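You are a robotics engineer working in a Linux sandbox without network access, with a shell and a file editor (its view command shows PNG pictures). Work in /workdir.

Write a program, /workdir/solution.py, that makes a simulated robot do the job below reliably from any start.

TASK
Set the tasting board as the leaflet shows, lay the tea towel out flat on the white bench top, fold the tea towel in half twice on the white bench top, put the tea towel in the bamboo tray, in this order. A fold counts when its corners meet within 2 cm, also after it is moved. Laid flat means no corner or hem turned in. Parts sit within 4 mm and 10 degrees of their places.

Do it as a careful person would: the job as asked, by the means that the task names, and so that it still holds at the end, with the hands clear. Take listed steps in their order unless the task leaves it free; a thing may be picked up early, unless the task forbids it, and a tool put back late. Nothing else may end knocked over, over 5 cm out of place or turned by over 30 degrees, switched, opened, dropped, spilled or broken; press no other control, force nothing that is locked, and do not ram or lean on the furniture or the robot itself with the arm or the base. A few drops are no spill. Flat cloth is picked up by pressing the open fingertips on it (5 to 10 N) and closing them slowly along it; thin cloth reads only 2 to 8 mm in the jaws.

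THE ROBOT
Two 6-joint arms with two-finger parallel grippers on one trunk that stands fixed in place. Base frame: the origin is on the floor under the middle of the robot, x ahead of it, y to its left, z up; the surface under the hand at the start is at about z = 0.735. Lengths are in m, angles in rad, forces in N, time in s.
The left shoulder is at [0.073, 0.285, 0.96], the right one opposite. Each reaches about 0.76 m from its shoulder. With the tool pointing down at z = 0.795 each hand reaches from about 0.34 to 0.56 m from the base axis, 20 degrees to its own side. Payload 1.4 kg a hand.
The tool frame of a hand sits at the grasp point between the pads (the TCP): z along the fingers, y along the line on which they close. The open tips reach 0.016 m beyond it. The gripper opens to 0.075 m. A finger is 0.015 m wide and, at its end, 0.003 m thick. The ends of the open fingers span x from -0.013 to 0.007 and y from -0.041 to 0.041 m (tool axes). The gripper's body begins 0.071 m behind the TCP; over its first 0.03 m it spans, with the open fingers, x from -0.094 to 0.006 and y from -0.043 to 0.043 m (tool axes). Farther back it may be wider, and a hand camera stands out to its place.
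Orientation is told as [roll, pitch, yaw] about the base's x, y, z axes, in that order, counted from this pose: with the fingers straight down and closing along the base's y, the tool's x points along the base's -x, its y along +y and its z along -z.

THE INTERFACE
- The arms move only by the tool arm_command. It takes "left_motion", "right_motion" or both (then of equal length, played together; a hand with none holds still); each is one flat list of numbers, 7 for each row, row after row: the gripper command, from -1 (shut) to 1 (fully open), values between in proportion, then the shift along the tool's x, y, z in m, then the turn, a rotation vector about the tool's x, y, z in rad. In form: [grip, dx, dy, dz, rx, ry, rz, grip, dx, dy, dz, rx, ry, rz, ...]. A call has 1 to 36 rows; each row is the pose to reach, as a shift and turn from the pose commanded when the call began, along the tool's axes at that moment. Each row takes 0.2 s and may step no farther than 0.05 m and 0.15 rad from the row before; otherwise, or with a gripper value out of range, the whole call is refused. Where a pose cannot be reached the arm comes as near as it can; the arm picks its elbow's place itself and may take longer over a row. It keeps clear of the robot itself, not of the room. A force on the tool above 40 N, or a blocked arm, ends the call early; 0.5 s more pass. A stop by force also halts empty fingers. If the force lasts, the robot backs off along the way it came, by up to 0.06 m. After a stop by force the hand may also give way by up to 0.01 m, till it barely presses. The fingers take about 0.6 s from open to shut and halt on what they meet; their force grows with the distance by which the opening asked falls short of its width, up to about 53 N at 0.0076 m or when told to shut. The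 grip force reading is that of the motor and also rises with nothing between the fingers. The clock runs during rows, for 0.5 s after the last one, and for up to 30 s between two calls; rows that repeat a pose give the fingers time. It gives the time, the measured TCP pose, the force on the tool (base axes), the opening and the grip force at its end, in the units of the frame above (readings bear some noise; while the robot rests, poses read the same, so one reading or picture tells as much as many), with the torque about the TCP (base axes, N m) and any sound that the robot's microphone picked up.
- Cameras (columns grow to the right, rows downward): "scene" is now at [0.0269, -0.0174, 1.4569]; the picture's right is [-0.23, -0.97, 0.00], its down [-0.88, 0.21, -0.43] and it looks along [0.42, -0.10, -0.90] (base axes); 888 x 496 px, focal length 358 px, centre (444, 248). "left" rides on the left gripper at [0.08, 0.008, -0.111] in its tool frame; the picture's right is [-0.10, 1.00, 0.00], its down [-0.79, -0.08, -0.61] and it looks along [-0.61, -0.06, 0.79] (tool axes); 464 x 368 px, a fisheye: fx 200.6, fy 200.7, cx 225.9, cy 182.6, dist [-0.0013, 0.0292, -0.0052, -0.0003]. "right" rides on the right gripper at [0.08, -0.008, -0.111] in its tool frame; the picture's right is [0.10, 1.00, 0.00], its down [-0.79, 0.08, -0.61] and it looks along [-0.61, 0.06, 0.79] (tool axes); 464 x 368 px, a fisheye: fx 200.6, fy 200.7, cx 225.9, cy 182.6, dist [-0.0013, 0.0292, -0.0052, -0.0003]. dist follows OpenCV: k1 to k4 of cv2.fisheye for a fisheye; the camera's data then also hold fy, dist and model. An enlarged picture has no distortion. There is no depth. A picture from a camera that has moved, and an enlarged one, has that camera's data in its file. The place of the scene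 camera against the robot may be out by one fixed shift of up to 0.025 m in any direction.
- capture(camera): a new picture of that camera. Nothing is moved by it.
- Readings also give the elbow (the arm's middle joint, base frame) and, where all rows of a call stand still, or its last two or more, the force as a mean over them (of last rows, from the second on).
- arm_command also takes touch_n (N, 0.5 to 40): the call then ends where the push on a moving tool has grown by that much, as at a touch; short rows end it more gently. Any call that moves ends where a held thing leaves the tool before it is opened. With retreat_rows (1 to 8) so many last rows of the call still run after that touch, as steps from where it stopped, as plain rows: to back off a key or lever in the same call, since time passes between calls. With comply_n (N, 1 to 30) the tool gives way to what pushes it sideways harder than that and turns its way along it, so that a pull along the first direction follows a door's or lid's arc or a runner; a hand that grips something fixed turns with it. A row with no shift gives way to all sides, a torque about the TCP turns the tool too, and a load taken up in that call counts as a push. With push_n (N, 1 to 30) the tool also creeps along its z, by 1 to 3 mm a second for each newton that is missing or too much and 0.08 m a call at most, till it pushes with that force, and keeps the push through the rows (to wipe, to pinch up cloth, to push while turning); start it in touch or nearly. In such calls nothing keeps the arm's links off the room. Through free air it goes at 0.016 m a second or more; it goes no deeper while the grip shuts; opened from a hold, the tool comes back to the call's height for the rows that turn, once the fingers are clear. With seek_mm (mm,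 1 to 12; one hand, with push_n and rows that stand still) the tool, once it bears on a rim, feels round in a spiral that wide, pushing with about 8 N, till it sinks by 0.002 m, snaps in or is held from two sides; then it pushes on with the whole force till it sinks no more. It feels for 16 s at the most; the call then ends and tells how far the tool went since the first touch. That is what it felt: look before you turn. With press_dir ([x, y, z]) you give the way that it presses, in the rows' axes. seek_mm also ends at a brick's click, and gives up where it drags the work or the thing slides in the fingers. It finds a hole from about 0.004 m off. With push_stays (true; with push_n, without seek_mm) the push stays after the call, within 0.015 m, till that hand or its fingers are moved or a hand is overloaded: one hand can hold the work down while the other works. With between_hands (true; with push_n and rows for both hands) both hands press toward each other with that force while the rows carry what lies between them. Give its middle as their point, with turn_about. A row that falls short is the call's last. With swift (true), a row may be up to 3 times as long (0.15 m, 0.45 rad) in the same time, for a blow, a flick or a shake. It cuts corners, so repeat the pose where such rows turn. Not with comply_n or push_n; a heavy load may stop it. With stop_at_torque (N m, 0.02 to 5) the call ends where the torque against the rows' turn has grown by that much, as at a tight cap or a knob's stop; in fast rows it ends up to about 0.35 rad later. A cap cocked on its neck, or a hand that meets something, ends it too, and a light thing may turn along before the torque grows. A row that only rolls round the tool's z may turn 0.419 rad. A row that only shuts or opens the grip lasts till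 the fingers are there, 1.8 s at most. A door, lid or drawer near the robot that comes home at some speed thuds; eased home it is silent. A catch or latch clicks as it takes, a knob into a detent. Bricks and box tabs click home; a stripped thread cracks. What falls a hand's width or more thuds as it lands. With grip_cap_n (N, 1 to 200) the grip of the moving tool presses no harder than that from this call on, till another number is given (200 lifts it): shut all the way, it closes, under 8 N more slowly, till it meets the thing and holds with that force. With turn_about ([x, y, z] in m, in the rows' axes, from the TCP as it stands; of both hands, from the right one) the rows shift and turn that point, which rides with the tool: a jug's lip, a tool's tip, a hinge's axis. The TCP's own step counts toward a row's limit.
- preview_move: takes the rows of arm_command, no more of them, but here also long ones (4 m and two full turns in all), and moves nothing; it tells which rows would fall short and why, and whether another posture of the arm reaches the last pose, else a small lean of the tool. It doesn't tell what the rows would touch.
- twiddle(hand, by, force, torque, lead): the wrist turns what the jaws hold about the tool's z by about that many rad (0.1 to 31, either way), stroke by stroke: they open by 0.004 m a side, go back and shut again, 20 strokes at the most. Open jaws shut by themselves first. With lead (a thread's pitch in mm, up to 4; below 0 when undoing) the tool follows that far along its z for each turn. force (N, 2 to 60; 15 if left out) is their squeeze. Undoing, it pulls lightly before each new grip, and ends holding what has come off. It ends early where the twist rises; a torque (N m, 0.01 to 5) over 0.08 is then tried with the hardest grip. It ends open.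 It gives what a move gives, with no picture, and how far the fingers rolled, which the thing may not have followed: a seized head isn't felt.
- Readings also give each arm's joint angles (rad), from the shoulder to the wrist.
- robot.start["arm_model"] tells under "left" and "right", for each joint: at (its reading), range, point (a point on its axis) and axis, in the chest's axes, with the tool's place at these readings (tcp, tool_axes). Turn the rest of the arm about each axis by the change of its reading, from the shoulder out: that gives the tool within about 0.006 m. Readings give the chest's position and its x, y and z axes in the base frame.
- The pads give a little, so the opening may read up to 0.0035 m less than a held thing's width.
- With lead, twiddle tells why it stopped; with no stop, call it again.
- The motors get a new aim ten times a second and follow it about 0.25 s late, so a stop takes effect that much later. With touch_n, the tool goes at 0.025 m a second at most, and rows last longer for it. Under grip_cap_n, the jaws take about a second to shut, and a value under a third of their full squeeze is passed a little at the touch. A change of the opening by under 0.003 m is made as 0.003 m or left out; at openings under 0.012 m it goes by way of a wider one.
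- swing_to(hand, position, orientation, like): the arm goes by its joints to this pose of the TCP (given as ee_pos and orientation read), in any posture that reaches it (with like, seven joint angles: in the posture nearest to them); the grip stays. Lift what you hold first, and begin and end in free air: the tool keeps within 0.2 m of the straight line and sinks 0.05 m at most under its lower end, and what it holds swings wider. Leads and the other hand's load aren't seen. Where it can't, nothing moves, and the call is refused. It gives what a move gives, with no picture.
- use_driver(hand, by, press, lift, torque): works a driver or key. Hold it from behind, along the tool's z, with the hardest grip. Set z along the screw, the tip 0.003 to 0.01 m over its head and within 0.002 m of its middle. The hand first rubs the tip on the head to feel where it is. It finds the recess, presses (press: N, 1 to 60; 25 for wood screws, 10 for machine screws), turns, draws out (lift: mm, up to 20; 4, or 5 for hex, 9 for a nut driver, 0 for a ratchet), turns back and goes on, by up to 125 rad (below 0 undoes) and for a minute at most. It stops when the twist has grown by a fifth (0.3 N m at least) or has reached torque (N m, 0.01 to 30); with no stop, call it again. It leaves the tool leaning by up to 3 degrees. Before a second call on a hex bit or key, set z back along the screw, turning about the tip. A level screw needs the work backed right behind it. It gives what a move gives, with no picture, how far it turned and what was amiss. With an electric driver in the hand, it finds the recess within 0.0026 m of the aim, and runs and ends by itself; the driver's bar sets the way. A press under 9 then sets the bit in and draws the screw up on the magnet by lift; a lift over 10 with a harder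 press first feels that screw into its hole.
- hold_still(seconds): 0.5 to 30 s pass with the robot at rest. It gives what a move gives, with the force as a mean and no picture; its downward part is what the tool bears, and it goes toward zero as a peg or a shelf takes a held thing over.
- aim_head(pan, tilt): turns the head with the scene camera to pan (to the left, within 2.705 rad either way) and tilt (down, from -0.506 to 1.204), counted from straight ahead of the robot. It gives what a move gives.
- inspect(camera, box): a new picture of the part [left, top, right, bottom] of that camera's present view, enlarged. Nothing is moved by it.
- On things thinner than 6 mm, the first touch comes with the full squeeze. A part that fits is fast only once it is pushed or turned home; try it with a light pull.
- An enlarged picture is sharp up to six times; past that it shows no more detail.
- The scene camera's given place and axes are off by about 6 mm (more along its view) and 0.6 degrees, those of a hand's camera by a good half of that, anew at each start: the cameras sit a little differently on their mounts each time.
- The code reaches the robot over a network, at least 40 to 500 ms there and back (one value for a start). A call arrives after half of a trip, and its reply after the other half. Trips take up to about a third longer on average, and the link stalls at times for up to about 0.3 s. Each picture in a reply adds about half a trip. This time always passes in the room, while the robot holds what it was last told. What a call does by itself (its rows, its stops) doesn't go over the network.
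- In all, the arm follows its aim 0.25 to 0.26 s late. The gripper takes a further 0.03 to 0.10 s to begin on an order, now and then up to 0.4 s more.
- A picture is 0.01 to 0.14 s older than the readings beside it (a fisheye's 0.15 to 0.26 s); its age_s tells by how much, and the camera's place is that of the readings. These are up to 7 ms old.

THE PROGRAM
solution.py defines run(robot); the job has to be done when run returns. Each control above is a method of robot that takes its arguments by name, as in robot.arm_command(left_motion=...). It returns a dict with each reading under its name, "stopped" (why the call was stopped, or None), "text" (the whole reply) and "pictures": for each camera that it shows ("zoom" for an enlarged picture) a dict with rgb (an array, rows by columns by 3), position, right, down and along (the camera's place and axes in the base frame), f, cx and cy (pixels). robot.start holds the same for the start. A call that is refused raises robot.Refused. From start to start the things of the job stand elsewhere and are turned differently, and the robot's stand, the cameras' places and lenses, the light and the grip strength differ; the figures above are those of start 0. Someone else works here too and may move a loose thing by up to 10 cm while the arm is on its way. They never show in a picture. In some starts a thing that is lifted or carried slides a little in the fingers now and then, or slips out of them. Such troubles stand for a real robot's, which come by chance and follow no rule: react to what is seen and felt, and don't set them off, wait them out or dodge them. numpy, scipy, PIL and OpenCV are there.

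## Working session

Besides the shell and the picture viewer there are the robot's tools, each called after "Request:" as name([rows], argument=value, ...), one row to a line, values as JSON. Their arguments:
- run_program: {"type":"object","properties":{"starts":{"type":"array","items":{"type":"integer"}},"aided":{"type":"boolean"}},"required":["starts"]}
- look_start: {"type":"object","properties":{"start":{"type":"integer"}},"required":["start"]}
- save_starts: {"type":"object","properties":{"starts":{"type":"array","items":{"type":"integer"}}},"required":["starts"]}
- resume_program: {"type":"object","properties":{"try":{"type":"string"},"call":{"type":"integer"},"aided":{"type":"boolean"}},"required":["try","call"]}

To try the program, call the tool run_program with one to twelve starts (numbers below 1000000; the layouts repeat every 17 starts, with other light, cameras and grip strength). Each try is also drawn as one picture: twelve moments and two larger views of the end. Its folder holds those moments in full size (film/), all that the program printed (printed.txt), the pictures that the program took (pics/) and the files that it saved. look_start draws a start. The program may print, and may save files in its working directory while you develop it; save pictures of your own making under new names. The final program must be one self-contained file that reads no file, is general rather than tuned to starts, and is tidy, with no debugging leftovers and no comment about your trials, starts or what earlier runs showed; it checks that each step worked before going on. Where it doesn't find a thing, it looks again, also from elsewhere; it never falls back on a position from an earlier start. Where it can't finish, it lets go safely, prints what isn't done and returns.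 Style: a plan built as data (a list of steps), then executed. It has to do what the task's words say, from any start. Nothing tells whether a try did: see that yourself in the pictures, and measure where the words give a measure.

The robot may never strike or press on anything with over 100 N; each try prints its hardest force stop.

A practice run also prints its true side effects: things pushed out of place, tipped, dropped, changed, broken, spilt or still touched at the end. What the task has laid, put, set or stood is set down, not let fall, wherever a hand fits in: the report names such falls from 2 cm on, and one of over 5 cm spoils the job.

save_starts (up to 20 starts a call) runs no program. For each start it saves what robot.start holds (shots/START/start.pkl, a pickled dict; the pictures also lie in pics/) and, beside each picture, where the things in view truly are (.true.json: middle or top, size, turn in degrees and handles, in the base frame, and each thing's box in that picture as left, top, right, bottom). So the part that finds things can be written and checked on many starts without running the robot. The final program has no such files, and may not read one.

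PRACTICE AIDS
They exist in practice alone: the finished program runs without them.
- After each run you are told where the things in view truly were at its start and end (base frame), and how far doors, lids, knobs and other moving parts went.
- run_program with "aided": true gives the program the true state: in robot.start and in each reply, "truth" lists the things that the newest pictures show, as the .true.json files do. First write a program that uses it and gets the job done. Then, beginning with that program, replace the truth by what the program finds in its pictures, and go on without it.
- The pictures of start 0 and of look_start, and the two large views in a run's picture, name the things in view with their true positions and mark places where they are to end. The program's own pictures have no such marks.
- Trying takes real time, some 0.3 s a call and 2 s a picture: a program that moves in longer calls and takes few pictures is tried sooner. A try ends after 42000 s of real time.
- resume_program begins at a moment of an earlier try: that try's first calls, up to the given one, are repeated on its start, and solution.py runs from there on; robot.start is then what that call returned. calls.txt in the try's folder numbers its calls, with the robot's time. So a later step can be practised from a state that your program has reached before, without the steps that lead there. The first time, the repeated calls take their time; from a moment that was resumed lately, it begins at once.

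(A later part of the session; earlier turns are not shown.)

```bash
cd /workdir; cat src/j_towel.py
```

```text
# ---------------------------------------------------------------- laying the towel out flat

INSET = 0.011  # how far inside the towel's edge the fingertips stand
CORNER_OPENING, HEM_OPENING = 0.048, 0.043
DIP = 0.02  # how much the hand tilts so that the finger which gathers the cloth bears on it
STRIP = 0.024  # how far from the hem the outer fingers stand when the towel is taken by it
SWEEP = 0.07  # the pace at which a hanging hem meets the bench, so that it bends away behind even if it is curled
LEAST_APART = 0.16  # how far the hands keep apart while the towel hangs from them
FAR_SIDE, NEAR_SIDE = 1, 3


def look_at_towel(job, layers=1):
    view = job.survey()
    points = cloth_points(view, job.bench)
    close = job.rig.zoom("scene", view, np.concatenate([points + 0.03 * way for way in (*np.eye(3), *-np.eye(3))]))
    dbg("TRUE", "look")
    return Cloth(close, points, BENCH_Z + 0.001 * layers)


def border_of(corners):
    return np.concatenate([np.linspace(a, b, 6, endpoint=False) for a, b in zip(corners, np.roll(corners, -1, 0))])


def choose_place(job):
    """The pose for the flat towel that has the most room round it and its corners in easy reach."""
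    room, half = Room(job.blocks()), TOWEL_SIDE / 2
    rim = border_of(SQUARE * half)
    run_up = np.linspace([half + 0.07, -half], [half + 0.07, half], 6)

    def cost(place):
        border, corners = place(lifted(rim, 0.0)), place(lifted(SQUARE * half, 0.0))
        reach = norm((corners - [shoulder(hand) for hand in ("right", "right", "left", "left")])[:, :2])
        shortfalls = [0.08 - room.distance(border).min(), 0.04 - room.distance(place(lifted(run_up, 0.0))).min(),
                      0.06 + beyond_edge(job.bench, BENCH_HALF, corners).max(), 0.3 - corners[:, 0].min(),
                      reach.max() - 0.52, 0.1 * abs(place.yaw)]
        return np.maximum(shortfalls, 0) ** 2 @ [1.5, 0.5, 2, 1, 1, 1]

    return min((upright([x, y, BENCH_Z], yaw) for x in np.arange(0.36, 0.52, 0.01) for y in np.arange(-0.2, 0.4, 0.015)
                for yaw in np.arange(-4, 5) * 0.1), key=cost)


def corner_nips(cloth, opening, point, along_edge, along_side):
    """The nips with the outer finger in a corner, from the directions of the edge to be held and of the other one."""
    outer, nips, side = cloth.inset(point, INSET), [], np.sign(cross(along_edge, along_side))
    for angle in np.arange(-1, 8) * np.pi / 12 + 0.05:
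        inward = heading(bearing(along_edge) + side * angle)
        if cloth.depth_at(outer + np.outer([0.5, 1], opening * inward)).min() > 0.6 * INSET:
            nips.append(Nip(outer + opening / 2 * inward, -inward, opening, 0.9 * abs(angle - np.pi / 4), opening / 2, DIP))
    return nips


def pair_worth(cloth, a, b):
    """How likely two corners, b next along the outline from a, are the ends of one hem."""
    apart = norm(a.point - b.point)
    length = min(apart / TOWEL_SIDE, 1.0) if apart < 1.12 * TOWEL_SIDE else 0.3
    return (a.trust + 0.1) * (b.trust + 0.1) * length / (1 + min(cloth.bow(a, b) / 0.04, 1.5))


def choose_corners(job, cloth, opening, doubt):
    """Pinches at the two corners that promise to open the towel most; None if no two are in reach.

    Doubt mixes the choice up."""
    corners = [corner._replace(trust=corner.trust * math.exp(doubt * job.chance.normal())) for corner in cloth.corners()]
    pairs = sorted(itertools.permutations(corners, 2), key=lambda pair: -pair_worth(cloth, *pair))
    best = (0.0, None)
    for a, b in pairs[:14]:
        worth = pair_worth(cloth, a, b)
        if worth < best[0]:
            break
        nips = [corner_nips(cloth, opening, a.point, a.ahead, a.back), corner_nips(cloth, opening, b.point, b.back, b.ahead)]
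        for hands, edge in ((("left", "right"), a.point - b.point), (("right", "left"), b.point - a.point)):
            turn = abs(wrap(bearing(edge) - np.pi / 2))
            pinches = plan_pinches(job, dict(zip(hands, nips))) if turn < 1.75 else None
            merit = worth * np.clip(ease_of(pinches) + 0.5 - 0.25 * turn, 0.05, 1.0)
            if pinches and merit > best[0] and can_pinch(job, pinches):
                best = (merit, pinches, a.trust, b.trust)
    dbg("pair", best[0], *best[2:], *[(h, p.nip.spot.round(3).tolist(), round(tool_yaw(p.tool), 2), round(p.ease, 2)) for h, p in (best[1] or {}).items()])
    return best[1]


def bring_round(job, cloth):
    """Slides the towel to its place, and turns its most promising hem toward the robot."""
    pairs = list(itertools.permutations(cloth.corners(), 2))
    a, b = max(pairs, key=lambda pair: pair_worth(cloth, *pair)) if pairs else (None, None)
    turn = np.clip(wrap(job.place.yaw + np.pi / 2 - bearing(a.point - b.point)), -1.4, 1.4) if pairs else 0.0
    turn += 0.3 * job.chance.normal()
    slide_towel(job, cloth, 3, [(share * turn, job.place.p[:2]) for share in (1.0, 0.8)])


def held_edge(points):
    """The middle between the hands' points, and the way from the right one to the left one."""
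    return (points["left"] + points["right"]) / 2, (points["left"] - points["right"])[:2]


def side_by_side(job, middles, edge, axes):
    """Ways for the hands that hold the ends of an edge; they turn toward parallel where they would come too close."""
    room, ways = Room(job.blocks(tray_open=True)), {hand: [] for hand in SIDES}
    toe = {hand: wrap(bearing(R[:, 1]) - bearing(edge)) for hand, R in axes.items()}
    for middle in middles:
        trials = ({hand: holding_at(job, room, hand, middle + side / 2 * at(edge, 0), rot(-UP * share * toe[hand]) @ axes[hand])[1]
                   for hand, side in SIDES.items()} for share in (0.0, 0.25, 0.5, 0.75, 1.0))
        tried = []
        for poses in trials:
            tried.append((arms_gap(poses, HOLDING_BALLS), poses))
            if tried[-1][0] > 0.008:
                break
        for hand, pose in max(tried, key=lambda trial: trial[0])[1].items():
            ways[hand].append(pose)
    return ways


def lift_by_edge(job, pinches, high, turn):
    """Lifts the held edge till its middle is at a point, turning it on the way; gives the hands' axes there."""
    middle, edge = held_edge({hand: tips_of(job.rig.pose(hand)) for hand in SIDES})
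    ways = {hand: [] for hand in SIDES}
    for share, rise in ((0.05, 0.25), (0.25, 0.6), (0.6, 0.9), (1.0, 1.0)):
        spin, point = rot(UP * turn * share), middle + (high - middle) * [share, share, rise]
        apart = max(norm(edge), min(norm(edge) + 0.12 * rise, LEAST_APART))
        step = side_by_side(job, [point], spin @ at(apart * unit(edge), 0), {hand: spin @ pinches[hand].tool.R for hand in SIDES})
        ways = {hand: way + step[hand] for hand, way in ways.items()}
    haul(job, ways)
    return {hand: way[-1].R for hand, way in ways.items()}


def hang_up(job, cloth, pinches):
    """Lifts the towel by two corners and stretches it between them over its place.

    Gives the turn that this took, and how far the hands are apart."""
    rig, place = job.rig, job.place
    pinch(job, cloth, pinches, 7.0, 0.005)
    _, edge = held_edge({hand: tips_of(rig.pose(hand)) for hand in SIDES})
    turn, high = wrap(bearing(place.R[:, 1]) - bearing(edge)), at(place.p, BENCH_Z + 1.08 * TOWEL_SIDE)
    axes, apart = lift_by_edge(job, pinches, high, turn), max(norm(edge), LEAST_APART)
    for wanted in np.arange(apart + 0.012, 1.4 * TOWEL_SIDE, 0.02):
        haul(job, side_by_side(job, [high], wanted * place.R[:, 1], axes), pace=0.01)
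        apart = norm(tips_of(rig.pose("left")) - tips_of(rig.pose("right")))
        if wanted - apart > 0.012:
            break
    dbg("TRUE", "hung", apart)
    return turn, max(apart - 0.003, LEAST_APART)


def trail_down(job, pinches, turn, apart, goal, way, length):
    """Lays the hanging towel down, going this way, till the fingertips are at a goal with so much of it behind them."""
    room, end = Room(job.blocks()), goal[2] - BENCH_Z
    axes = {hand: rot(UP * turn) @ tool_axes(tool_yaw(pinches[hand].tool), 0.1) for hand in SIDES}
    for run_up in length + np.arange(0.065, 0.01, -0.01):
        steps = ((run_up, length + 0.035), (run_up - 0.1, length - 0.035), (0.45 * length + 0.01, 0.45 * length + 0.01),
                 (0.04, end + 0.015), (0.0, end))
        ways = side_by_side(job, [at(goal - back * way, BENCH_Z + rise) for back, rise in steps], apart * job.place.R[:, 1], axes)
        if min(room.gap(poses[0], HOLDING_BALLS) for poses in ways.values()) > 0.012:
            break
    haul(job, {hand: poses[:1] for hand, poses in ways.items()}, pace=0.02)
    job.rig.grip(SIDES, 0.0, rows=5)
    dbg("TRUE", "ready", [job.rig.pose(h).R[:, 2].round(2).tolist() for h in SIDES])
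    haul(job, {hand: poses[1:] for hand, poses in ways.items()}, pace=[SWEEP, 0.045, 0.035, 0.02], turn=0.25)
    dbg("TRUE", "laid")


def lay_out(job, cloth, pinches, inset):
    """Lifts the towel by two corners, so far inside them, and lays it down again with the same face up."""
    middle, edge = held_edge({hand: each.nip.spot for hand, each in pinches.items()})
    way, opening = job.place.R[:, 0] * np.sign(cross(edge, cloth.middle - middle)), pinches["left"].nip.opening
    turn, apart = hang_up(job, cloth, pinches)
    outward = np.mean([rot(UP * turn) @ at(each.nip.way, 0) for each in pinches.values()], 0)
    length = TOWEL_SIDE - inset - opening * np.clip(outward @ way, 0, 1)
    goal = job.place.p + (length - TOWEL_SIDE / 2 - 0.015) * way + (inset + 0.01) * UP
    trail_down(job, pinches, turn, apart, goal, way, length)
    smooth_out(job, SIDES, opening, 0.015 * way[:2])


def hem_pinches(job, cloth, square):
    """Pinches at both ends of the near hem that close across it, and how far the outer fingers are from it."""
    middles, hem = middles_of(square), unit(square[3] - square[0])
    out = unit(middles[NEAR_SIDE] - middles[FAR_SIDE])
    for inset in (STRIP, STRIP + 0.014):
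        spot = cloth.edge_toward(square.mean(0), out) - (inset + HEM_OPENING / 2) * out
        reach = {hand: min(norm(cloth.edge_toward(finger, side * hem) - finger)
                           for finger in spot + np.outer([-0.5, 0.5], HEM_OPENING * out)) for hand, side in SIDES.items()}
        nips = {hand: [Nip(spot + (reach[hand] - by) * side * hem, out, HEM_OPENING, 15 * (by - INSET), HEM_OPENING / 2, DIP)
                       for by in (INSET, INSET + 0.015)] for hand, side in SIDES.items()}
        pinches = checked_pinches(job, nips) if min(reach.values()) > 0.11 else None
        if pinches:
            return pinches, inset
    return None, None


def turn_over(job, cloth, pinches, inset):
    """Lifts the towel by its near hem and lays it down the other way up, so that what was tucked under lies on top."""
    way, length = job.place.R[:, 0], TOWEL_SIDE - inset - HEM_OPENING
    near = job.place(lifted(SQUARE[[0, 3]] * TOWEL_SIDE / 2, 0.0))
    closer = np.clip(min(-0.01 - beyond_edge(job.bench, BENCH_HALF, near).max(), near[:, 0].min() - 0.255), 0, 0.06)
    goal = job.place.p + (length - TOWEL_SIDE / 2 - closer) * way + 0.009 * UP
    trail_down(job, pinches, *hang_up(job, cloth, pinches), goal, way, length)
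    release(job, {hand: 0.02 * way for hand in SIDES}, 0.02)


def iron(job, cloth, gap):
    """Pins the towel with one finger, strokes outward over a curled-up corner with the other and presses it flat."""
    rig, wide, narrow = job.rig, 0.072, 0.012
    end = gap.point - (gap.size - V["beyond"]) * gap.way
    nips = [Nip(end - wide / 2 * way, way, wide, abs(angle), (wide - narrow) / 2, -V["skim"])
            for angle in (-0.3, 0.0, 0.3) for way in [heading(bearing(gap.way) + angle)]]
    pinches = max((checked_pinches(job, {hand: nips}) for hand in SIDES), key=ease_of)
    for hand, (ease, nip, tool) in (pinches or {}).items():
        start = nip._replace(spot=nip.spot - nip.slide * nip.way, opening=narrow)
        press_on(job, cloth, {hand: Pinch(ease, start, when_shut(nip, tool))}, 6.0, 0.005)
        sweep(rig, {hand: nip.slide * nip.way}, wide, 12)
        dbg("TRUE", "stroked", job.hand_view(hand) and 0)
        now = rig.pose(hand)
        rig.move({hand: [tips_at(tips_of(now), rot(at((V["skim"] + 0.04) * across(nip.way), 0)) @ now.R)]}, turn=0.03, press=7.0)
        rig.call("hold_still", seconds=V["hold"])
        dbg("TRUE", "ironed", job.hand_view(hand) and 0)
        dbg("TRUE", "off", push_on(rig, {hand: [rig.pose(hand).shifted(0.03 * UP)]}), job.hand_view(hand) and 0)
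        lift_off(job, [hand])


def lies_flat(gaps, leeway):
    """Whether none of these gaps tells of a corner or a hem that is turned in."""
    return all(gap.size < 0.011 + leeway and gap.cut < 0.009 + leeway for gap in gaps)


def spread(job):
    """Lays the towel out flat: by two corners till it is open, then by a hem, over and back, till nothing is turned in."""
    job.survey()
    for hand in SIDES:
        tune(job, hand)
    job.folds, last = [], None
    for attempt in range(20):
        cloth = look_at_towel(job)
        job.place, pinches, action = choose_place(job), None, lay_out if last is turn_over else turn_over
        if cloth.area > (0.65 if last is turn_over else 0.8) * TOWEL_SIDE ** 2:
            square = cloth.square(job.place.yaw, FAR_SIDE if last is turn_over else None)
            gaps = cloth.gaps(square)
            dbg("GAPS", last and last.__name__, *[f"{g.size * 1e3:.0f}/{g.cut * 1e3:.0f}" for g in gaps], cloth.area / TOWEL_SIDE ** 2)
            if lies_flat(gaps, min(0.0003 * attempt, 0.003)):
                return
            if max(gap.size for gap in gaps) < (0.1 if last is turn_over else 0.06):
                pinches, inset = hem_pinches(job, cloth, square)
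        if not pinches:
            action, pinches, inset = lay_out, choose_corners(job, cloth, V["openings"][attempt % 2], 0.1 * min(attempt, 4)), INSET
        dbg("LAY", action.__name__, inset if pinches else "bring round")
        if pinches:
            action(job, cloth, pinches, inset)
        else:
            bring_round(job, cloth)
        last = action
    raise Trouble("the towel doesn't come out flat")


def put_cloth_down(job, hands):
    """Lowers whatever these hands still hold of the towel onto the bench, and lets it go."""
    rig = job.rig
    holding = [hand for hand in hands if rig.width(hand) > 0.35 * LAYER and rig.pose(hand).p[2] > BENCH_Z + 0.05]
    if len(holding) == 1:
        empty = OTHER[holding[0]]
        rig.grip([empty], 0.036)
        job.park([empty])
    if holding:
        tips = {hand: tips_of(rig.pose(hand)) for hand in holding}
        middle = sum(tips.values()) / len(tips)
        over = at(job.place.p + 0.05 * job.place.R[:, 0], max(middle[2], BENCH_Z + 0.1))
        down = at(job.place.p - 0.07 * job.place.R[:, 0], BENCH_Z + 0.02)
        points = {hand: [p + at(tip - middle, 0) for p in (over, (over + down) / 2, down)] for hand, tip in tips.items()}
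        push_on(rig, along(job, points, {hand: tool_axes(tool_yaw(rig.pose(hand)), 0.1) for hand in holding}))
    holding = holding or hands
    if all(hand in job.outer and rig.pose(hand).p[2] < BENCH_Z + 0.06 for hand in holding):
        smooth_out(job, holding, HEM_OPENING, np.zeros(2))
    else:
        release(job, {hand: np.zeros(2) for hand in holding}, 0.036)
```

```bash
cd /workdir; cat src/b_arm.py src/a_base.py
```

```text
# ---------------------------------------------------------------- the arms

SIDES = {"left": 1.0, "right": -1.0}
OTHER = {"left": "right", "right": "left"}
JOINT_LOW = np.array([-2.583, -1.536, 0.035, -1.536, 0.035, -2.059])
JOINT_HIGH = np.array([3.019, 2.059, 3.054, 1.536, 3.107, 2.059])
JOINT_STIFFNESS = np.array([80.0, 80.0, 80.0, 10.0, 10.0, 10.0])
JOINT_DRAG = np.array([0.004, 0.013, 0.011, 0.007, 0.006, 0.006])  # how far friction holds a joint back
UPPER_ARM, FOREARM, FOREARM_BEND = 0.264, math.hypot(0.06, 0.245), math.atan2(0.06, 0.245)
FULL_OPENING, TIP = 0.075, 0.016
FALLS_SHORT = re.compile(r"(left|right) hand out of reach.*?row (\d+).*?short by ([\d.]+) m")
# Balls (x, y, z, radius) in the tool's axes that the robot keeps off its own body.
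HULL = np.array([[0.083, 0, -0.135, 0.019], [-0.011, 0.039, -0.045, 0.03], [-0.011, -0.039, -0.045, 0.03],
                 [-0.07, 0.017, -0.079, 0.05], [-0.07, -0.017, -0.079, 0.05], [-0.044, 0, -0.168, 0.059]])


def shoulder(hand):
    return np.array([0.06, 0.3 * SIDES[hand], 0.96])


def joints_for(hand, pose):
    """The elbow-up joint angles for a pose of the tool; out of reach, those of the stretched arm."""
    side, x, z = SIDES[hand], pose.R[:, 0], pose.R[:, 2]
    wrist = pose.p - 0.1664 * z - 0.044 * x - shoulder(hand)
    swing = bearing(wrist)
    c, s = math.cos(swing), math.sin(swing)
    pitch = math.atan2(z[0] * c + z[1] * s, z[2]) % (2 * math.pi)
    out = wrist[0] * c + wrist[1] * s - 0.074 * math.sin(pitch) - 0.02
    up = wrist[2] - 0.074 * math.cos(pitch)
    cosine = (out * out + up * up - UPPER_ARM ** 2 - FOREARM ** 2) / (2 * UPPER_ARM * FOREARM)
    bend = math.acos(min(max(cosine, -1), 1))
    lift = math.atan2(out, up) - math.atan2(FOREARM * math.sin(bend), UPPER_ARM + FOREARM * math.cos(bend))
    elbow = bend + FOREARM_BEND
    axis = np.array([c * math.cos(pitch), s * math.cos(pitch), -math.sin(pitch)])
    return np.array([-side * swing, lift, elbow, wrap(pitch - lift - elbow),
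                     math.acos(min(max(side * (z[0] * s - z[1] * c), -1), 1)),
                     side * math.atan2(axis @ pose.R[:, 1], axis @ x)])


def slack(hand, pose):
    """How easily an arm takes a pose: 0 at the end of its reach or of a joint's range, 1 and more with ease."""
    q = joints_for(hand, pose)
    spare = (UPPER_ARM + FOREARM) * (1 - math.cos((q[2] - FOREARM_BEND) / 2))
    return min((q - JOINT_LOW).min() / 0.2, (JOINT_HIGH - q).min() / 0.2, (spare - 0.004) / 0.03)


def body_gap(hand, pose):
    """How far a hand is from where the robot would stop it short of its base or the arm's mount."""
    points = pose(HULL[:, :3])
    outside = np.abs(points - [0, 0, 0.5]) - [0.16, 0.43, 0.372]
    base = norm(np.maximum(outside, 0)) + np.minimum(outside.max(-1), 0)
    mount = np.hypot(norm((points - shoulder(hand))[:, :2]), np.maximum(points[:, 2] - 1.0, 0)) - 0.059
    return (np.minimum(base, mount) - HULL[:, 3]).min()


def arm_at(hand, q):
    """The tool's pose, the joints' places and the joints' axes at these angles."""
    s = SIDES[hand]
    points = np.array([[0.06, 0.3 * s, 0.92], [0.08, 0.3 * s, 0.96], [0.08, 0.3 * s, 1.224], [0.02, 0.3 * s, 1.469],
                       [0.02, 0.3 * s, 1.543], [0.02, 0.3 * s, 1.543], [0.064, 0.1336 * s, 1.543]])
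    axes = np.array([[0, 0, -s], [0, 1, 0], [0, 1, 0], [0, 1, 0], [-s, 0, 0], [0, 1, 0]])
    R = np.array([[1, 0, 0], [0, 0, -s], [0, s, 0]])
    for j in range(6):
        turn = rot(axes[j] * q[j])
        points[j + 1:] = (points[j + 1:] - points[j]) @ turn.T + points[j]
        axes[j + 1:] = axes[j + 1:] @ turn.T
        R = turn @ R
    return Pose(points[6], R), points[:6], axes


def wrist_axes(hand, pose):
    """The directions about which the wrist's three joints turn the tool."""
    z = pose.R[:, 2]
    pitch = at(across(heading(bearing(pose([-0.044, 0, -0.1664]) - shoulder(hand)))), 0)
    return np.array([pitch, unit(np.cross(pitch, z)), z])


def wind_up(hand, q, force):
    """The joints' extra lead that makes the tool press with this force."""
    tool, points, axes = arm_at(hand, q)
    return np.cross(axes, tool.p - points) @ force / JOINT_STIFFNESS


def rows_between(a, b, pace, turn):
    return max(1, math.ceil(norm(b.p - a.p) / pace), math.ceil(norm(rotvec(a.R.T @ b.R)) / turn))


class Stopped(Trouble):
    """The robot ended a move early."""


class Rig:
    """The robot, with moves that make up for the friction in its soft joints and for its readings' errors.

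    Poses are as the scene camera has the room; readings and aims are as the robot has them."""

    def __init__(self, robot):
        self.robot = robot
        self.state = dict(robot.start)
        self.aim = {hand: self.reading(hand) for hand in SIDES}
        self.opening = {hand: self.width(hand) for hand in SIDES}
        self.drag = {hand: np.zeros(6) for hand in SIDES}
        self.offset = {hand: np.zeros(3) for hand in SIDES}
        self.twist = {hand: np.zeros(3) for hand in SIDES}
        self.friction = {hand: JOINT_DRAG for hand in SIDES}
        self.unsure = set()  # the hands whose aims the robot may have changed
        self.camera_shift = {camera: np.zeros(3) for camera in ("scene", *SIDES)}

    def call(self, tool, **arguments):
        try:
            reply = getattr(self.robot, tool)(**arguments)
        except self.robot.Refused as refusal:
            raise Trouble(f"{tool} was refused: {refusal}") from None
        self.state.update(reply)
        return reply

    def reading(self, hand):
        turn = Rotation.from_euler("xyz", self.state[hand + "_orientation"]).as_matrix()
        return Pose(np.array(self.state[hand + "_ee_pos"], float), turn @ TOOL_DOWN)

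    def wrist_error(self, hand, reading):
        return rot(self.twist[hand] @ wrist_axes(hand, reading))

    def pose(self, hand):
        reading = self.reading(hand)
        return Pose(reading.p + self.offset[hand], self.wrist_error(hand, reading) @ reading.R)

    def as_read(self, hand, pose):
        reading = pose
        for _ in range(2):
            reading = Pose(pose.p - self.offset[hand], self.wrist_error(hand, reading).T @ pose.R)
        return reading

    def slack(self, hand, pose):
        pose = self.as_read(hand, pose)
        return min(slack(hand, pose), (body_gap(hand, pose) - 0.012) / 0.015)

    def can_go(self, routes):
        """Whether the robot would take the hands through these poses together."""
        legs, motions = max(map(len, routes.values())), {}
        for hand, way in routes.items():
            poses = [way[min(leg, len(way) - 1)] for leg in np.unique(np.linspace(0, legs - 1, 36).round().astype(int))]
            turn, rows = np.zeros(3), []
            for step in (self.aim[hand].inverse() @ self.as_read(hand, pose) for pose in poses):
                short = rotvec(step.R)
                turn = min(short, short - 2 * np.pi * unit(short), key=lambda each: norm(each - turn))
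                rows += [0.0, *step.p, *turn]
            motions[hand + "_motion"] = floats(rows)
        try:
            text = self.robot.preview_move(**motions)["text"]
            dbg("PREVIEW", text[:300] if "fall short" in text else "ok")
            return "fall short" not in text
        except self.robot.Refused:
            return True

    def width(self, hand):
        return self.state[hand + "_gripper_width"]

    def elbow_up(self, hand):
        """Whether the arm stands in the posture that the moves here reckon with."""
        angles = np.delete(self.state[hand + "_joint angles"], 2)
        return np.abs(angles - joints_for(hand, self.reading(hand))).max() < 0.15

    def lead(self, hand):
        return joints_for(hand, self.aim[hand]) - joints_for(hand, self.reading(hand))

    def view(self, camera, picture, white=None):
        view = View(picture, white, self.camera_shift[camera])
        if camera in SIDES:
            view.pose = self.pose(camera) @ self.reading(camera).inverse() @ view.pose
        return view

    def look(self, camera):
        if camera in SIDES:
            self.call("hold_still", seconds=0.5)
        return self.view(camera, self.call("capture", camera=camera)["pictures"][camera])

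    def zoom(self, camera, view, points):
        reply = self.call("inspect", camera=camera, box=view.box_round(points))
        return self.view(camera, reply["pictures"]["zoom"], view.white)

    def shift_camera(self, camera, views, by):
        """Corrects a camera's given place, for these views and from now on."""
        self.camera_shift[camera] = self.camera_shift[camera] + views[0].pose.R.T @ by
        for view in views:
            view.pose = view.pose.shifted(by)

    def register(self, hand, views, seen, known):
        """Corrects a hand's pose and its camera's views so that a thing seen by it is where it is known to be."""
        change = known @ seen.inverse()
        tool, reading = change @ self.pose(hand), self.reading(hand)
        self.offset[hand] = tool.p - reading.p
        self.twist[hand] = np.linalg.solve(wrist_axes(hand, reading).T, rotvec(tool.R @ reading.R.T))
        for view in views:
            view.pose = change @ view.pose

    def swing(self, hand, pose):
        pose = self.as_read(hand, pose)
        angles = Rotation.from_matrix(pose.R @ TOOL_DOWN).as_euler("xyz")
        like = np.insert(joints_for(hand, pose), 2, 0.0)
        reply = self.call("swing_to", hand=hand, position=floats(pose.p), orientation=floats(angles), like=floats(like))
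        self.aim[hand] = self.reading(hand) if reply["stopped"] else pose
        self.drag[hand] = np.clip(self.lead(hand), -JOINT_DRAG, JOINT_DRAG)
        if reply["stopped"]:
            raise Stopped(reply["stopped"])
        self.unsure.discard(hand)

    def play(self, rows, **options):
        """Sends rows of (aim, opening) to one hand or both; goes on past a row that the robot misses by a little."""
        while any(rows.values()):
            motions = {}
            for hand in rows:
                steps = [(self.aim[hand].inverse() @ aim, opening) for aim, opening in rows[hand][:36]]
                motions[hand + "_motion"] = floats(
                    v for step, opening in steps
                    for v in (np.clip(2 * opening / FULL_OPENING - 1, -1, 1), *step.p, *rotvec(step.R)))
            reply = self.call("arm_command", **motions, **options)
            short = {hand: (int(row), float(by)) for hand, row, by in FALLS_SHORT.findall(reply["text"])}
            count = min([len(steps)] + [row for row, _ in short.values()])
            failure = reply["stopped"] or next((f"the {hand} hand's way is out of reach" for hand in short
                                                if short[hand][1] > 0.012), None)
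            for hand in rows:
                before = rows[hand][count - 2][0] if count > 1 else self.aim[hand]
                aim, self.opening[hand] = rows[hand][count - 1]
                if hand in short:
                    aim = aim.toward(before, min(short[hand][1] / max(norm(aim.p - before.p), 1e-4), 1.0))
                self.aim[hand] = self.reading(hand) if failure else aim
            if failure or short:
                self.unsure.update(rows)
            if failure:
                raise Stopped(failure)
            rows = self.spaced({hand: each[count:] for hand, each in rows.items()}, options.get("swift", False))

    def move(self, routes, opening=None, pace=0.03, turn=0.11, press=0.0, then_press=0.0):
        """Takes hands from where they are through poses; they may press down all the way, or at its end.

        The pace, in m a row, may be given for each leg."""
        legs = range(max(map(len, routes.values())))
        paces = np.broadcast_to(pace, len(legs))
        routes = {hand: [self.reading(hand)] + [self.as_read(hand, way[min(leg, len(way) - 1)]) for leg in legs]
                  for hand, way in routes.items()}
        counts = [max(rows_between(*way[leg:leg + 2], paces[leg], turn) for way in routes.values()) for leg in legs]
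        rows = {}
        for hand, way in routes.items():
            poses = [way[leg].toward(way[leg + 1], (k + 1) / counts[leg]) for leg in legs for k in range(counts[leg])]
            q, drag, aims = joints_for(hand, way[0]), self.drag[hand], []
            for pose in poses:
                last, q = q, joints_for(hand, pose)
                drag = np.clip(drag + 8 * (q - last), -JOINT_DRAG, JOINT_DRAG)
                aims.append(self.ahead(hand, pose, drag + wind_up(hand, q, -press * UP) if press else drag))
            if then_press:
                aims.append(self.ahead(hand, poses[-1], drag + wind_up(hand, q, -then_press * UP)))
            self.drag[hand] = drag
            goal = self.opening[hand] if opening is None else opening
            rows[hand] = list(zip(aims, np.linspace(self.opening[hand], goal, len(aims) + 1)[1:]))
        swift = bool(paces.max() > 0.05)
        self.play(self.spaced(rows, swift), **({"swift": True} if swift else {}))

    @staticmethod
    def ahead(hand, pose, lead):
        """The aim that lies ahead of a pose by these joint angles."""
        q = joints_for(hand, pose)
        return arm_at(hand, q + lead)[0] @ (arm_at(hand, q)[0].inverse() @ pose)

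    def spaced(self, rows, swift=False):
        """The rows, with more put in where a step would be too long."""
        result, last = {hand: [] for hand in rows}, {hand: self.aim[hand] for hand in rows}
        longest = np.array([0.049, 0.148]) * (3 if swift else 1)
        for row in zip(*rows.values()):
            count = max(rows_between(last[hand], aim, *longest) for hand, (aim, _) in zip(rows, row))
            for hand, (aim, opening) in zip(rows, row):
                result[hand] += [(last[hand].toward(aim, (k + 1) / count), opening) for k in range(count)]
                last[hand] = aim
        return result

    def settle(self, hand, pose, sink=False, press=0.0):
        """Backs a hand off and brings it down onto a pose close by; with sink, it only goes on down, and may press.

        Each joint turns the same way every time, so that its friction and play repeat."""
        pose = self.as_read(hand, pose)
        rise = joints_for(hand, pose.shifted(0.007 * UP)) - joints_for(hand, pose)
        way = np.where(rise < -1e-5, -1.0, 1.0)
        lead, back = -way * self.friction[hand], rise + 0.006 * way
        if sink:
            aims = [self.ahead(hand, self.reading(hand).toward(pose, share), lead) for share in (0.25, 0.5, 0.75, 1)]
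            if press:
                aims.append(self.ahead(hand, pose, lead + wind_up(hand, joints_for(hand, pose), -press * UP)))
        else:
            leads = [back + 1.5 * way * JOINT_DRAG] * 2 + [lead + share * back for share in (1, 0.6, 0.3, 0)]
            aims = [self.ahead(hand, pose, each) for each in leads]
        self.play(self.spaced({hand: [(aim, self.opening[hand]) for aim in aims]}))
        self.drag[hand] = -way * JOINT_DRAG
        if not sink:
            felt = np.clip(-way * self.lead(hand), -0.03, 0.045)
            self.friction[hand] = 0.35 * self.friction[hand] + 0.65 * felt

    def grip(self, hands, opening, rows=1, **options):
        self.play({hand: [(self.aim[hand], w) for w in np.linspace(self.opening[hand], opening, rows + 1)[1:]]
                   for hand in hands}, **options)
"""Sets the tasting board, then spreads, folds and puts away the tea towel."""
import contextlib
import itertools
import math
import re
from collections import namedtuple

import cv2
import numpy as np
from scipy import ndimage
from scipy.optimize import minimize
from scipy.spatial.transform import Rotation

# ---------------------------------------------------------------- geometry

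UP = np.array([0.0, 0.0, 1.0])
TOOL_DOWN = np.diag([-1.0, 1.0, -1.0])
BENCH_Z = 0.735


class Trouble(Exception):
    """A step can't go on as it is."""


class Undone(Trouble):
    """What the steps before should have left is not there."""


class Pose(namedtuple("Pose", "p R")):
    """A place and axes; a @ b chains two poses, a(points) maps points."""

    def __matmul__(self, other):
        return Pose(self.p + self.R @ other.p, self.R @ other.R)

    def __call__(self, points):
        return np.asarray(points, float) @ self.R.T + self.p

    def inverse(self):
        return Pose(-self.R.T @ self.p, self.R.T)

    def shifted(self, by):
        return Pose(self.p + by, self.R)

    def at_height(self, z):
        return Pose(at(self.p, z), self.R)

    def toward(self, other, share):
        return Pose(self.p + share * (other.p - self.p), self.R @ rot(share * rotvec(self.R.T @ other.R)))

    @property
    def yaw(self):
        return bearing(self.R[:, 0])


def norm(v):
    return np.linalg.norm(v, axis=-1)


def unit(v):
    v = np.asarray(v, float)
    return v / np.maximum(norm(v), 1e-12)[..., None]


def at(xy, z):
    return np.array([xy[0], xy[1], z], float)


def lifted(xy, z):
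    xy = np.asarray(xy, float)[..., :2]
    return np.concatenate([xy, np.broadcast_to(z, xy.shape[:-1])[..., None]], -1)


def rot(v):
    return cv2.Rodrigues(np.asarray(v, float))[0]


def rotvec(R):
    return Rotation.from_matrix(R).as_rotvec()


def turn_between(a, b):
    """The smallest rotation that takes direction a to direction b."""
    axis = np.cross(a, b)
    return rot(unit(axis) * math.atan2(norm(axis), a @ b))


def wrap(angle):
    return (angle + np.pi) % (2 * np.pi) - np.pi


def heading(angle):
    return np.stack([np.cos(angle), np.sin(angle)], -1)


def bearing(v):
    return math.atan2(v[1], v[0])


def across(v):
    return np.array([-v[1], v[0]])


def upright(p, yaw=0.0):
    return Pose(np.asarray(p, float), rot(UP * yaw))


def tool_axes(yaw, lean=0.0, roll=0.0):
    """Fingers down, then leaning forward toward the heading yaw."""
    return rot(UP * yaw) @ rot([0, -lean, 0]) @ rot([roll, 0, 0]) @ TOOL_DOWN


def floats(values):
    return [float(v) for v in values]
```

```bash
cd /workdir; cat src/k_folds.py src/z_plan.py
```

```text
# ---------------------------------------------------------------- folding the towel and putting it away

TILT = 0.8  # how far the fingers point back as they lay a crease down

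# How a fold is made: the layers that it starts from, the pinch's opening, force and leeway, how far the hems hang over
# the bench, and how high the fingertips end.
Fold = namedtuple("Fold", "layers opening force within clear end")
FIRST_FOLD, SECOND_FOLD = Fold(1, 0.043, 7.0, 0.002, 0.035, 0.005), Fold(2, 0.071, 10.0, 0.003, 0.035, 0.007)

# Where the held towel is to be: the place of the fingertips' middle, its turn since it was taken, and the fingers' tilt.
Stage = namedtuple("Stage", "point turn tilt")


def middle_of(pinches):
    return np.mean([each.nip.spot for each in pinches.values()], 0)


def held_poses(job, room, pinches, stage):
    """By hand, the strain and the pose at a stage."""
    spin, middle = rot(UP * stage.turn), middle_of(pinches)
    return {hand: holding_at(job, room, hand, stage.point + spin @ at(each.nip.spot - middle, 0), rot(stage.tilt) @ spin @ each.tool.R)
            for hand, each in pinches.items()}


def move_held(job, pinches, stages, pace=0.02, turn=0.11):
    room = Room(job.blocks(tray_open=True))
    poses = [held_poses(job, room, pinches, stage) for stage in stages]
    haul(job, {hand: [each[hand][1] for each in poses] for hand in pinches}, pace=pace, turn=turn)


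def laying_stages(fold, goal, way, turn):
    """The stages that trail the doubled towel down, going this way, till the fingertips are at the goal."""
    length, tilt = (TOWEL_SIDE - fold.opening) / 2, TILT * np.cross(UP, way)
    steps = ((0.2, length + fold.clear, 0.0), (0.1, length + fold.clear - 0.07, 0.3), (0.062, 0.05, 0.75),
             (0.03, fold.end + 0.012, 1.0), (0.015, fold.end + 0.002, 1.0), (0.0, fold.end, 1.0))
    return [Stage(at(goal - back * way[:2], BENCH_Z + rise), turn, share * tilt) for back, rise, share in steps]


def choose_lay(job, fold, pinches, width, way, turn, goals):
    """The stages for the goal, among these with their costs, that has most room for the towel and suits the arms best."""
    solid, room, best = Room(job.blocks()), Room(job.blocks(tray_open=True)), (np.inf, None)

    def crowding(goal):
        corners = np.array([goal + ahead * way[:2] + side * width / 2 * across(way)
                            for ahead, side in ((0.025, -1), (0.025, 1), (-0.2, 1), (-0.2, -1))])
        border = lifted(border_of(corners), BENCH_Z)
        return 30 * (max(0.035 - solid.distance(border).min(), 0) + max(0.03 + beyond_edge(job.bench, BENCH_HALF, border).max(), 0))

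    for cost, goal in sorted(((cost + crowding(goal), goal) for cost, goal in goals), key=lambda option: option[0]):
        if cost >= best[0]:
            break
        stages = laying_stages(fold, goal, way, turn)
        checks = ((stages[0], 0.3), (stages[-1], 1.0), (stages[-1]._replace(point=stages[-1].point + 0.04 * way), 0.5))
        for stage, weight in checks:
            strains, poses = zip(*held_poses(job, room, pinches, stage).values())
            cost += weight * sum(strains) + 40 * max(0.015 - arms_gap(dict(zip(pinches, poses)), HOLDING_BALLS), 0)
        best = min(best, (cost, stages), key=lambda option: option[0])
    dbg("lay plan", best[0], best[1][-1].point, way, turn)
    return best[1]


def fold_by_crease(job, cloth, fold, pinches, stages, way):
    """Lifts the towel by the line of its crease, so that the halves hang together, and trails them down."""
    first, level = stages[0], np.zeros(3)
    start, top = at(middle_of(pinches), BENCH_Z), at(middle_of(pinches), first.point[2])
    pinch(job, cloth, pinches, fold.force, fold.within, fold.layers)
    move_held(job, pinches, [Stage(start + share * (top - start), 0.0, level) for share in (0.3, 0.65, 1.0)])
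    dbg("TRUE", "hung", [job.hand_view(hand) and 0 for hand in pinches])
    move_held(job, pinches, [Stage(top + share * (first.point - top), share * first.turn, level) for share in (0.33, 0.66, 1.0)])
    job.rig.grip(pinches, 0.0, rows=5)
    dbg("TRUE", "ready")
    move_held(job, pinches, stages[1:], [SWEEP, 0.035, 0.02, 0.012, 0.012], 0.25)
    dbg("TRUE", "laid", [job.rig.pose(h).R[:, 2].round(2).tolist() for h in pinches])
    slip_out(job, pinches, [0.045 * way + 0.006 * UP], 0.01 + 0.002 * fold.layers)
    job.folds.append(way[:2])


def crease_nips(fold, ends, line):
    return {hand: [Nip(end, across(line), fold.opening)] for hand, end in zip(("right", "left"), ends)}


def fold_across(job, cloth, fold, middle, line, insets):
    """Folds the towel along a line through a point, from right to left, and lays it down with the crease toward the robot.

    The hands pinch so far inside the outline."""
    ends = [cloth.edge_toward(middle, side * line) - side * inset * line for side, inset in zip((-1, 1), insets)]
    pinches, way = checked_pinches(job, crease_nips(fold, ends, line)), -job.place.R[:, 0]
    if not pinches:
        return False
    dbg("crease pinches", *[(h, p.nip.spot.round(3).tolist(), p.tool.R[:, 2].round(2).tolist(), round(tool_yaw(p.tool), 2), round(p.ease, 2)) for h, p in pinches.items()])
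    goals = [(3 * norm(np.subtract(offset, [-0.02, 0])), job.place([*offset, 0])[:2])
             for offset in itertools.product(np.arange(-0.06, 0.03, 0.015), np.arange(-0.04, 0.07, 0.02))]
    turn = wrap(bearing(way) - bearing(across(line)))
    fold_by_crease(job, cloth, fold, pinches, choose_lay(job, fold, pinches, TOWEL_SIDE / fold.layers, way, turn, goals), way)
    return True


def fold_once(job):
    cloth = look_at_towel(job)
    square = cloth.square(job.place.yaw)
    if not lies_flat(cloth.gaps(square), 0.006):
        raise Undone("the towel doesn't lie flat")
    ends = middles_of(square)[[0, 2]]
    line = unit(ends[1] - ends[0])
    if not fold_across(job, cloth, FIRST_FOLD._replace(**V["f1"]), ends.mean(0), line, (0.009, 0.009)):
        slide_towel(job, cloth, 1, [(wrap(job.place.yaw + np.pi / 2 - bearing(line)), job.place.p[:2])])
        raise Trouble("the towel had to be moved within reach")


def look_at_folded(job):
    """Checks that the towel lies as the folds should have left it.

    Gives the towel, its outline's corners, the number of the side that is the last crease, and the way out across that."""
    cloth = look_at_towel(job, 2 * len(job.folds))
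    quad = cloth.quad()
    crease = np.argmax(-np.array([across(side) for side in unit(np.roll(quad, -1, 0) - quad)]) @ job.folds[-1])
    job.folds[-1] = -across(unit(quad[crease - 3] - quad[crease]))
    sides = np.roll(sides_of(quad), -crease)
    wanted = TOWEL_SIDE * np.array([1.0, 0.5, 1.0, 0.5] if len(job.folds) == 1 else [0.5] * 4)
    dbg("FOLDED", len(job.folds), sides, sides_of(cloth.box()), cloth.misses(np.roll(quad, -crease, 0)), cloth.area / TOWEL_SIDE ** 2)
    if np.abs(sides - wanted).max() > V["neat"]:
        raise Undone("the corners of the folded towel don't meet")
    return cloth, quad, crease, job.folds[-1]


def turn_lengthwise(job):
    """Slides the doubled towel to where both hands can take its middle, with an end toward the robot."""
    cloth, _, _, out = look_at_folded(job)

    def ease(spot):
        offset, angle = spot
        middle, line = job.place([*offset, 0])[:2], heading(job.place.yaw + np.pi / 2 + angle)
        ends = middle + np.outer([-1, 1], (TOWEL_SIDE / 4 - 0.017) * line)
        return ease_of(plan_pinches(job, crease_nips(SECOND_FOLD, ends, line))) - 2 * norm(offset) - 0.3 * abs(angle)

    offset, angle = max(itertools.product(itertools.product((-0.025, 0.0, 0.025), (-0.03, 0.0, 0.03)), (-0.3, 0.0, 0.3)), key=ease)
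    turns = wrap(job.place.yaw + angle + np.array([-0.5, 0.5]) * np.pi - bearing(out))
    dbg("lengthwise", offset, angle)
    slide_towel(job, cloth, 2, [(turn, job.place([*offset, 0])[:2]) for turn in turns if abs(turn) < 2.2])


def fold_again(job):
    cloth, quad, _, out = look_at_folded(job)
    side = np.sign(out @ job.place.R[:2, 1])
    insets = V["insets"][::-1] if side > 0 else V["insets"]
    if abs(out @ job.place.R[:2, 0]) > 0.55 or not fold_across(job, cloth, SECOND_FOLD._replace(**V["f2"]), quad.mean(0), side * out, insets):
        turn_lengthwise(job)
        raise Trouble("the towel had to be moved within reach")


def into_tray(job):
    """The way along one of the tray's sides that leads from the towel's place into it."""
    ways = heading(job.tray.yaw + np.arange(4) * np.pi / 2)
    return ways[np.argmax(ways @ (job.tray.p - job.place.p)[:2])]


def turn_to_tray(job):
    """Slides the folded towel in front of the tray, with its last crease toward it."""
    cloth, _, _, out = look_at_folded(job)
    way = into_tray(job)
    slide_towel(job, cloth, 4, [(wrap(bearing(way) - bearing(out)), job.tray.p[:2] - (TRAY_HALF[0] + 0.12 + TOWEL_SIDE / 4) * way)])


def scoop(job, cloth, pinches, out):
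    """Slides the lower finger of a tilted hand in under the folded towel's crease, and shuts the other one on it."""
    rig, opening = job.rig, 0.03
    (hand, each), = pinches.items()
    start = Stage(at(each.nip.spot + 0.045 * out[:2], BENCH_Z + 0.001), 0.0, TILT * np.cross(UP, out))
    shut = held_poses(job, Room(job.blocks(tray_open=True)), pinches, start)[hand][1]
    wide = shut.shifted(upper_side(shut) * opening / 2)
    job.come_to({hand: wide.shifted(0.04 * UP)}, opening)
    for height in (0.02, 0.008):
        sight_cloth(job, hand, cloth, each.nip.spot, [0.007, 0.007, 0.003])
        rig.settle(hand, wide.shifted(height * UP))
    rig.settle(hand, wide.shifted(-0.004 * UP), sink=True, press=4.0)
    dbg("TRUE", "down", (rig.pose(hand).p - wide.p) * 1e3, rig.state[hand + "_contact_force"])
    rig.offset[hand] = rig.offset[hand] + (wide.p[2] - rig.pose(hand).p[2]) * UP
    for forward in (0.0, 0.02, V["under"]):
        push_on(rig, {hand: [wide.shifted(V["hover"] * UP - forward * out)]}, pace=0.006)
        dbg("TRUE", "round", (rig.pose(hand).p - wide.p) * 1e3, rig.state[hand + "_contact_force"])
    dbg("view", job.hand_view(hand) and 0)
    now = rig.pose(hand)
    push_on(rig, {hand: [now.shifted(-upper_side(now) * opening / 2)]}, opening=0.0, pace=0.003)
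    rig.grip([hand], 0.0, rows=2, grip_cap_n=200)
    dbg("TRUE", "shut")
    if rig.width(hand) < 0.35 * LAYER:
        raise Trouble("the fingers didn't get round the folded towel")


def put_in_tray(job):
    """Takes the folded towel by its last crease and draws it low over the rim into the tray."""
    cloth, quad, crease, out = look_at_folded(job)
    way, out, edge = at(into_tray(job), 0), at(out, 0), middles_of(quad)[crease]
    pinches = plan_pinches(job, {"left": [Nip(edge - 0.028 * out[:2], out[:2], 0.03)]}) if way @ out > 0.8 else None
    if not pinches:
        turn_to_tray(job)
        raise Trouble("the towel had to be moved within reach")
    scoop(job, cloth, pinches, out)
    now, turn, tilt = tips_of(job.rig.pose("left")), wrap(bearing(way) - bearing(out)), TILT * np.cross(UP, way)
    aside = (now[:2] - cloth.box().mean(0)) @ across(out)
    goal = at(job.tray.p[:2] + (TOWEL_SIDE / 4 - 0.005) * way[:2] + aside * across(way), TRAY_FLOOR_Z + 0.007)
    rim = at(goal - 0.185 * way, BENCH_Z + V["over"])
    move_held(job, pinches, [Stage(now + (rim - now) * [0.4, 0.4, 0.7], turn / 2, rot(-UP * turn / 2) @ tilt),
                             Stage(rim, turn, tilt), Stage(rim + 0.11 * way, turn, tilt),
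                             Stage(goal - 0.02 * way + 0.018 * UP, turn, 0.8 * tilt), Stage(goal, turn, 0.6 * tilt)], 0.012)
    dbg("TRUE", "laid")
    slip_out(job, pinches, [0.012 * way + 0.012 * UP, 0.025 * way + 0.04 * UP], 0.014)


def check_tray(job):
    cloth, _, _, out = look_at_folded(job)
    dbg("TRAY", job.tray.inverse()(lifted(cloth.box(), 0))[:, :2].round(3).tolist())
    if beyond_edge(job.tray, TRAY_HALF, lifted(cloth.line, BENCH_Z)).max() > -0.005:
        slide_towel(job, cloth, 8, [(wrap(4 * (job.tray.yaw - bearing(out))) / 4, job.tray.p[:2])])
        raise Trouble("the towel had to be moved off the tray's rim")
# ---------------------------------------------------------------- the plan

def get_ready(job):
    with contextlib.suppress(Trouble, AttributeError):
        job.rig.call("aim_head", pan=0.0, tilt=1.05)
    job.survey()


def finish(job):
    job.park()


def let_go_safely(job):
    """Sets down what the hands hold and lifts them clear."""
    rig = job.rig
    shut = [hand for hand in SIDES if hand not in job.held and rig.opening[hand] < 0.001]
    if job.place and shut:
        put_cloth_down(job, shut)
    for hand in SIDES:
        if hand in job.held and rig.width(hand) > job.held[hand].kind.width - 0.008:
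            kind, held = job.held[hand]
            now = rig.pose(hand) @ held
            spots = [p for p in free_spots(job, kind) if rig.slack(hand, tool_for(job, hand, Pose(p, now.R))) > 0.3]
            stand_on_bench(job, hand, upright(min(spots, key=lambda p: norm(p - now.p), default=at(now.p, BENCH_Z)), now.yaw))
        job.held.pop(hand, None)
        if rig.pose(hand).p[2] < 0.885:
            rig.grip([hand], min(max(rig.width(hand) + 0.01, rig.opening[hand]), FULL_OPENING))
            rig.move({hand: job.rising(hand)})


# A step is tried so many times. Where it finds the work before it undone, the plan goes back to the step named by redo.
Step = namedtuple("Step", "name action arguments tries redo", defaults=((), 3, None))
SPREAD = "lay the towel out flat"
PLAN = [
    Step("look the bench over", get_ready),
    *(Step(f"put the {seat.name} in its place", place_part, (seat,), 6) for seat in SEATS),
    Step(SPREAD, spread, tries=8),
    Step("fold the towel in half", fold_once, redo=SPREAD),
    Step("turn the towel lengthwise", turn_lengthwise, redo=SPREAD),
    Step("fold the towel in half again", fold_again, redo=SPREAD),
    Step("turn the towel to the tray", turn_to_tray, redo=SPREAD),
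    Step("put the towel in the tray", put_in_tray, tries=4, redo=SPREAD),
    Step("check the towel in the tray", check_tray),
    Step("take the hands clear", finish),
]
FRESH_STARTS = 6


def carry_out(job, step):
    for _ in range(step.tries):
        try:
            step.action(job, *step.arguments)
            return True
        except Trouble as trouble:
            print(f"{step.name}: {trouble}")
            with contextlib.suppress(Trouble):
                let_go_safely(job)
            if isinstance(trouble, Undone):
                break
    return False


def run(robot):
    job, names = Job(robot), [step.name for step in PLAN]
    number, fresh_starts = 0, FRESH_STARTS
    while number < len(PLAN):
        step = PLAN[number]
        dbg("STEP", step.name)
        if carry_out(job, step):
            number += 1
        elif step.redo and fresh_starts:
            number, fresh_starts = names.index(step.redo), fresh_starts - 1
        else:
            print("Not done:", "; ".join(names[number:]))
            return
    print("Done.")
```

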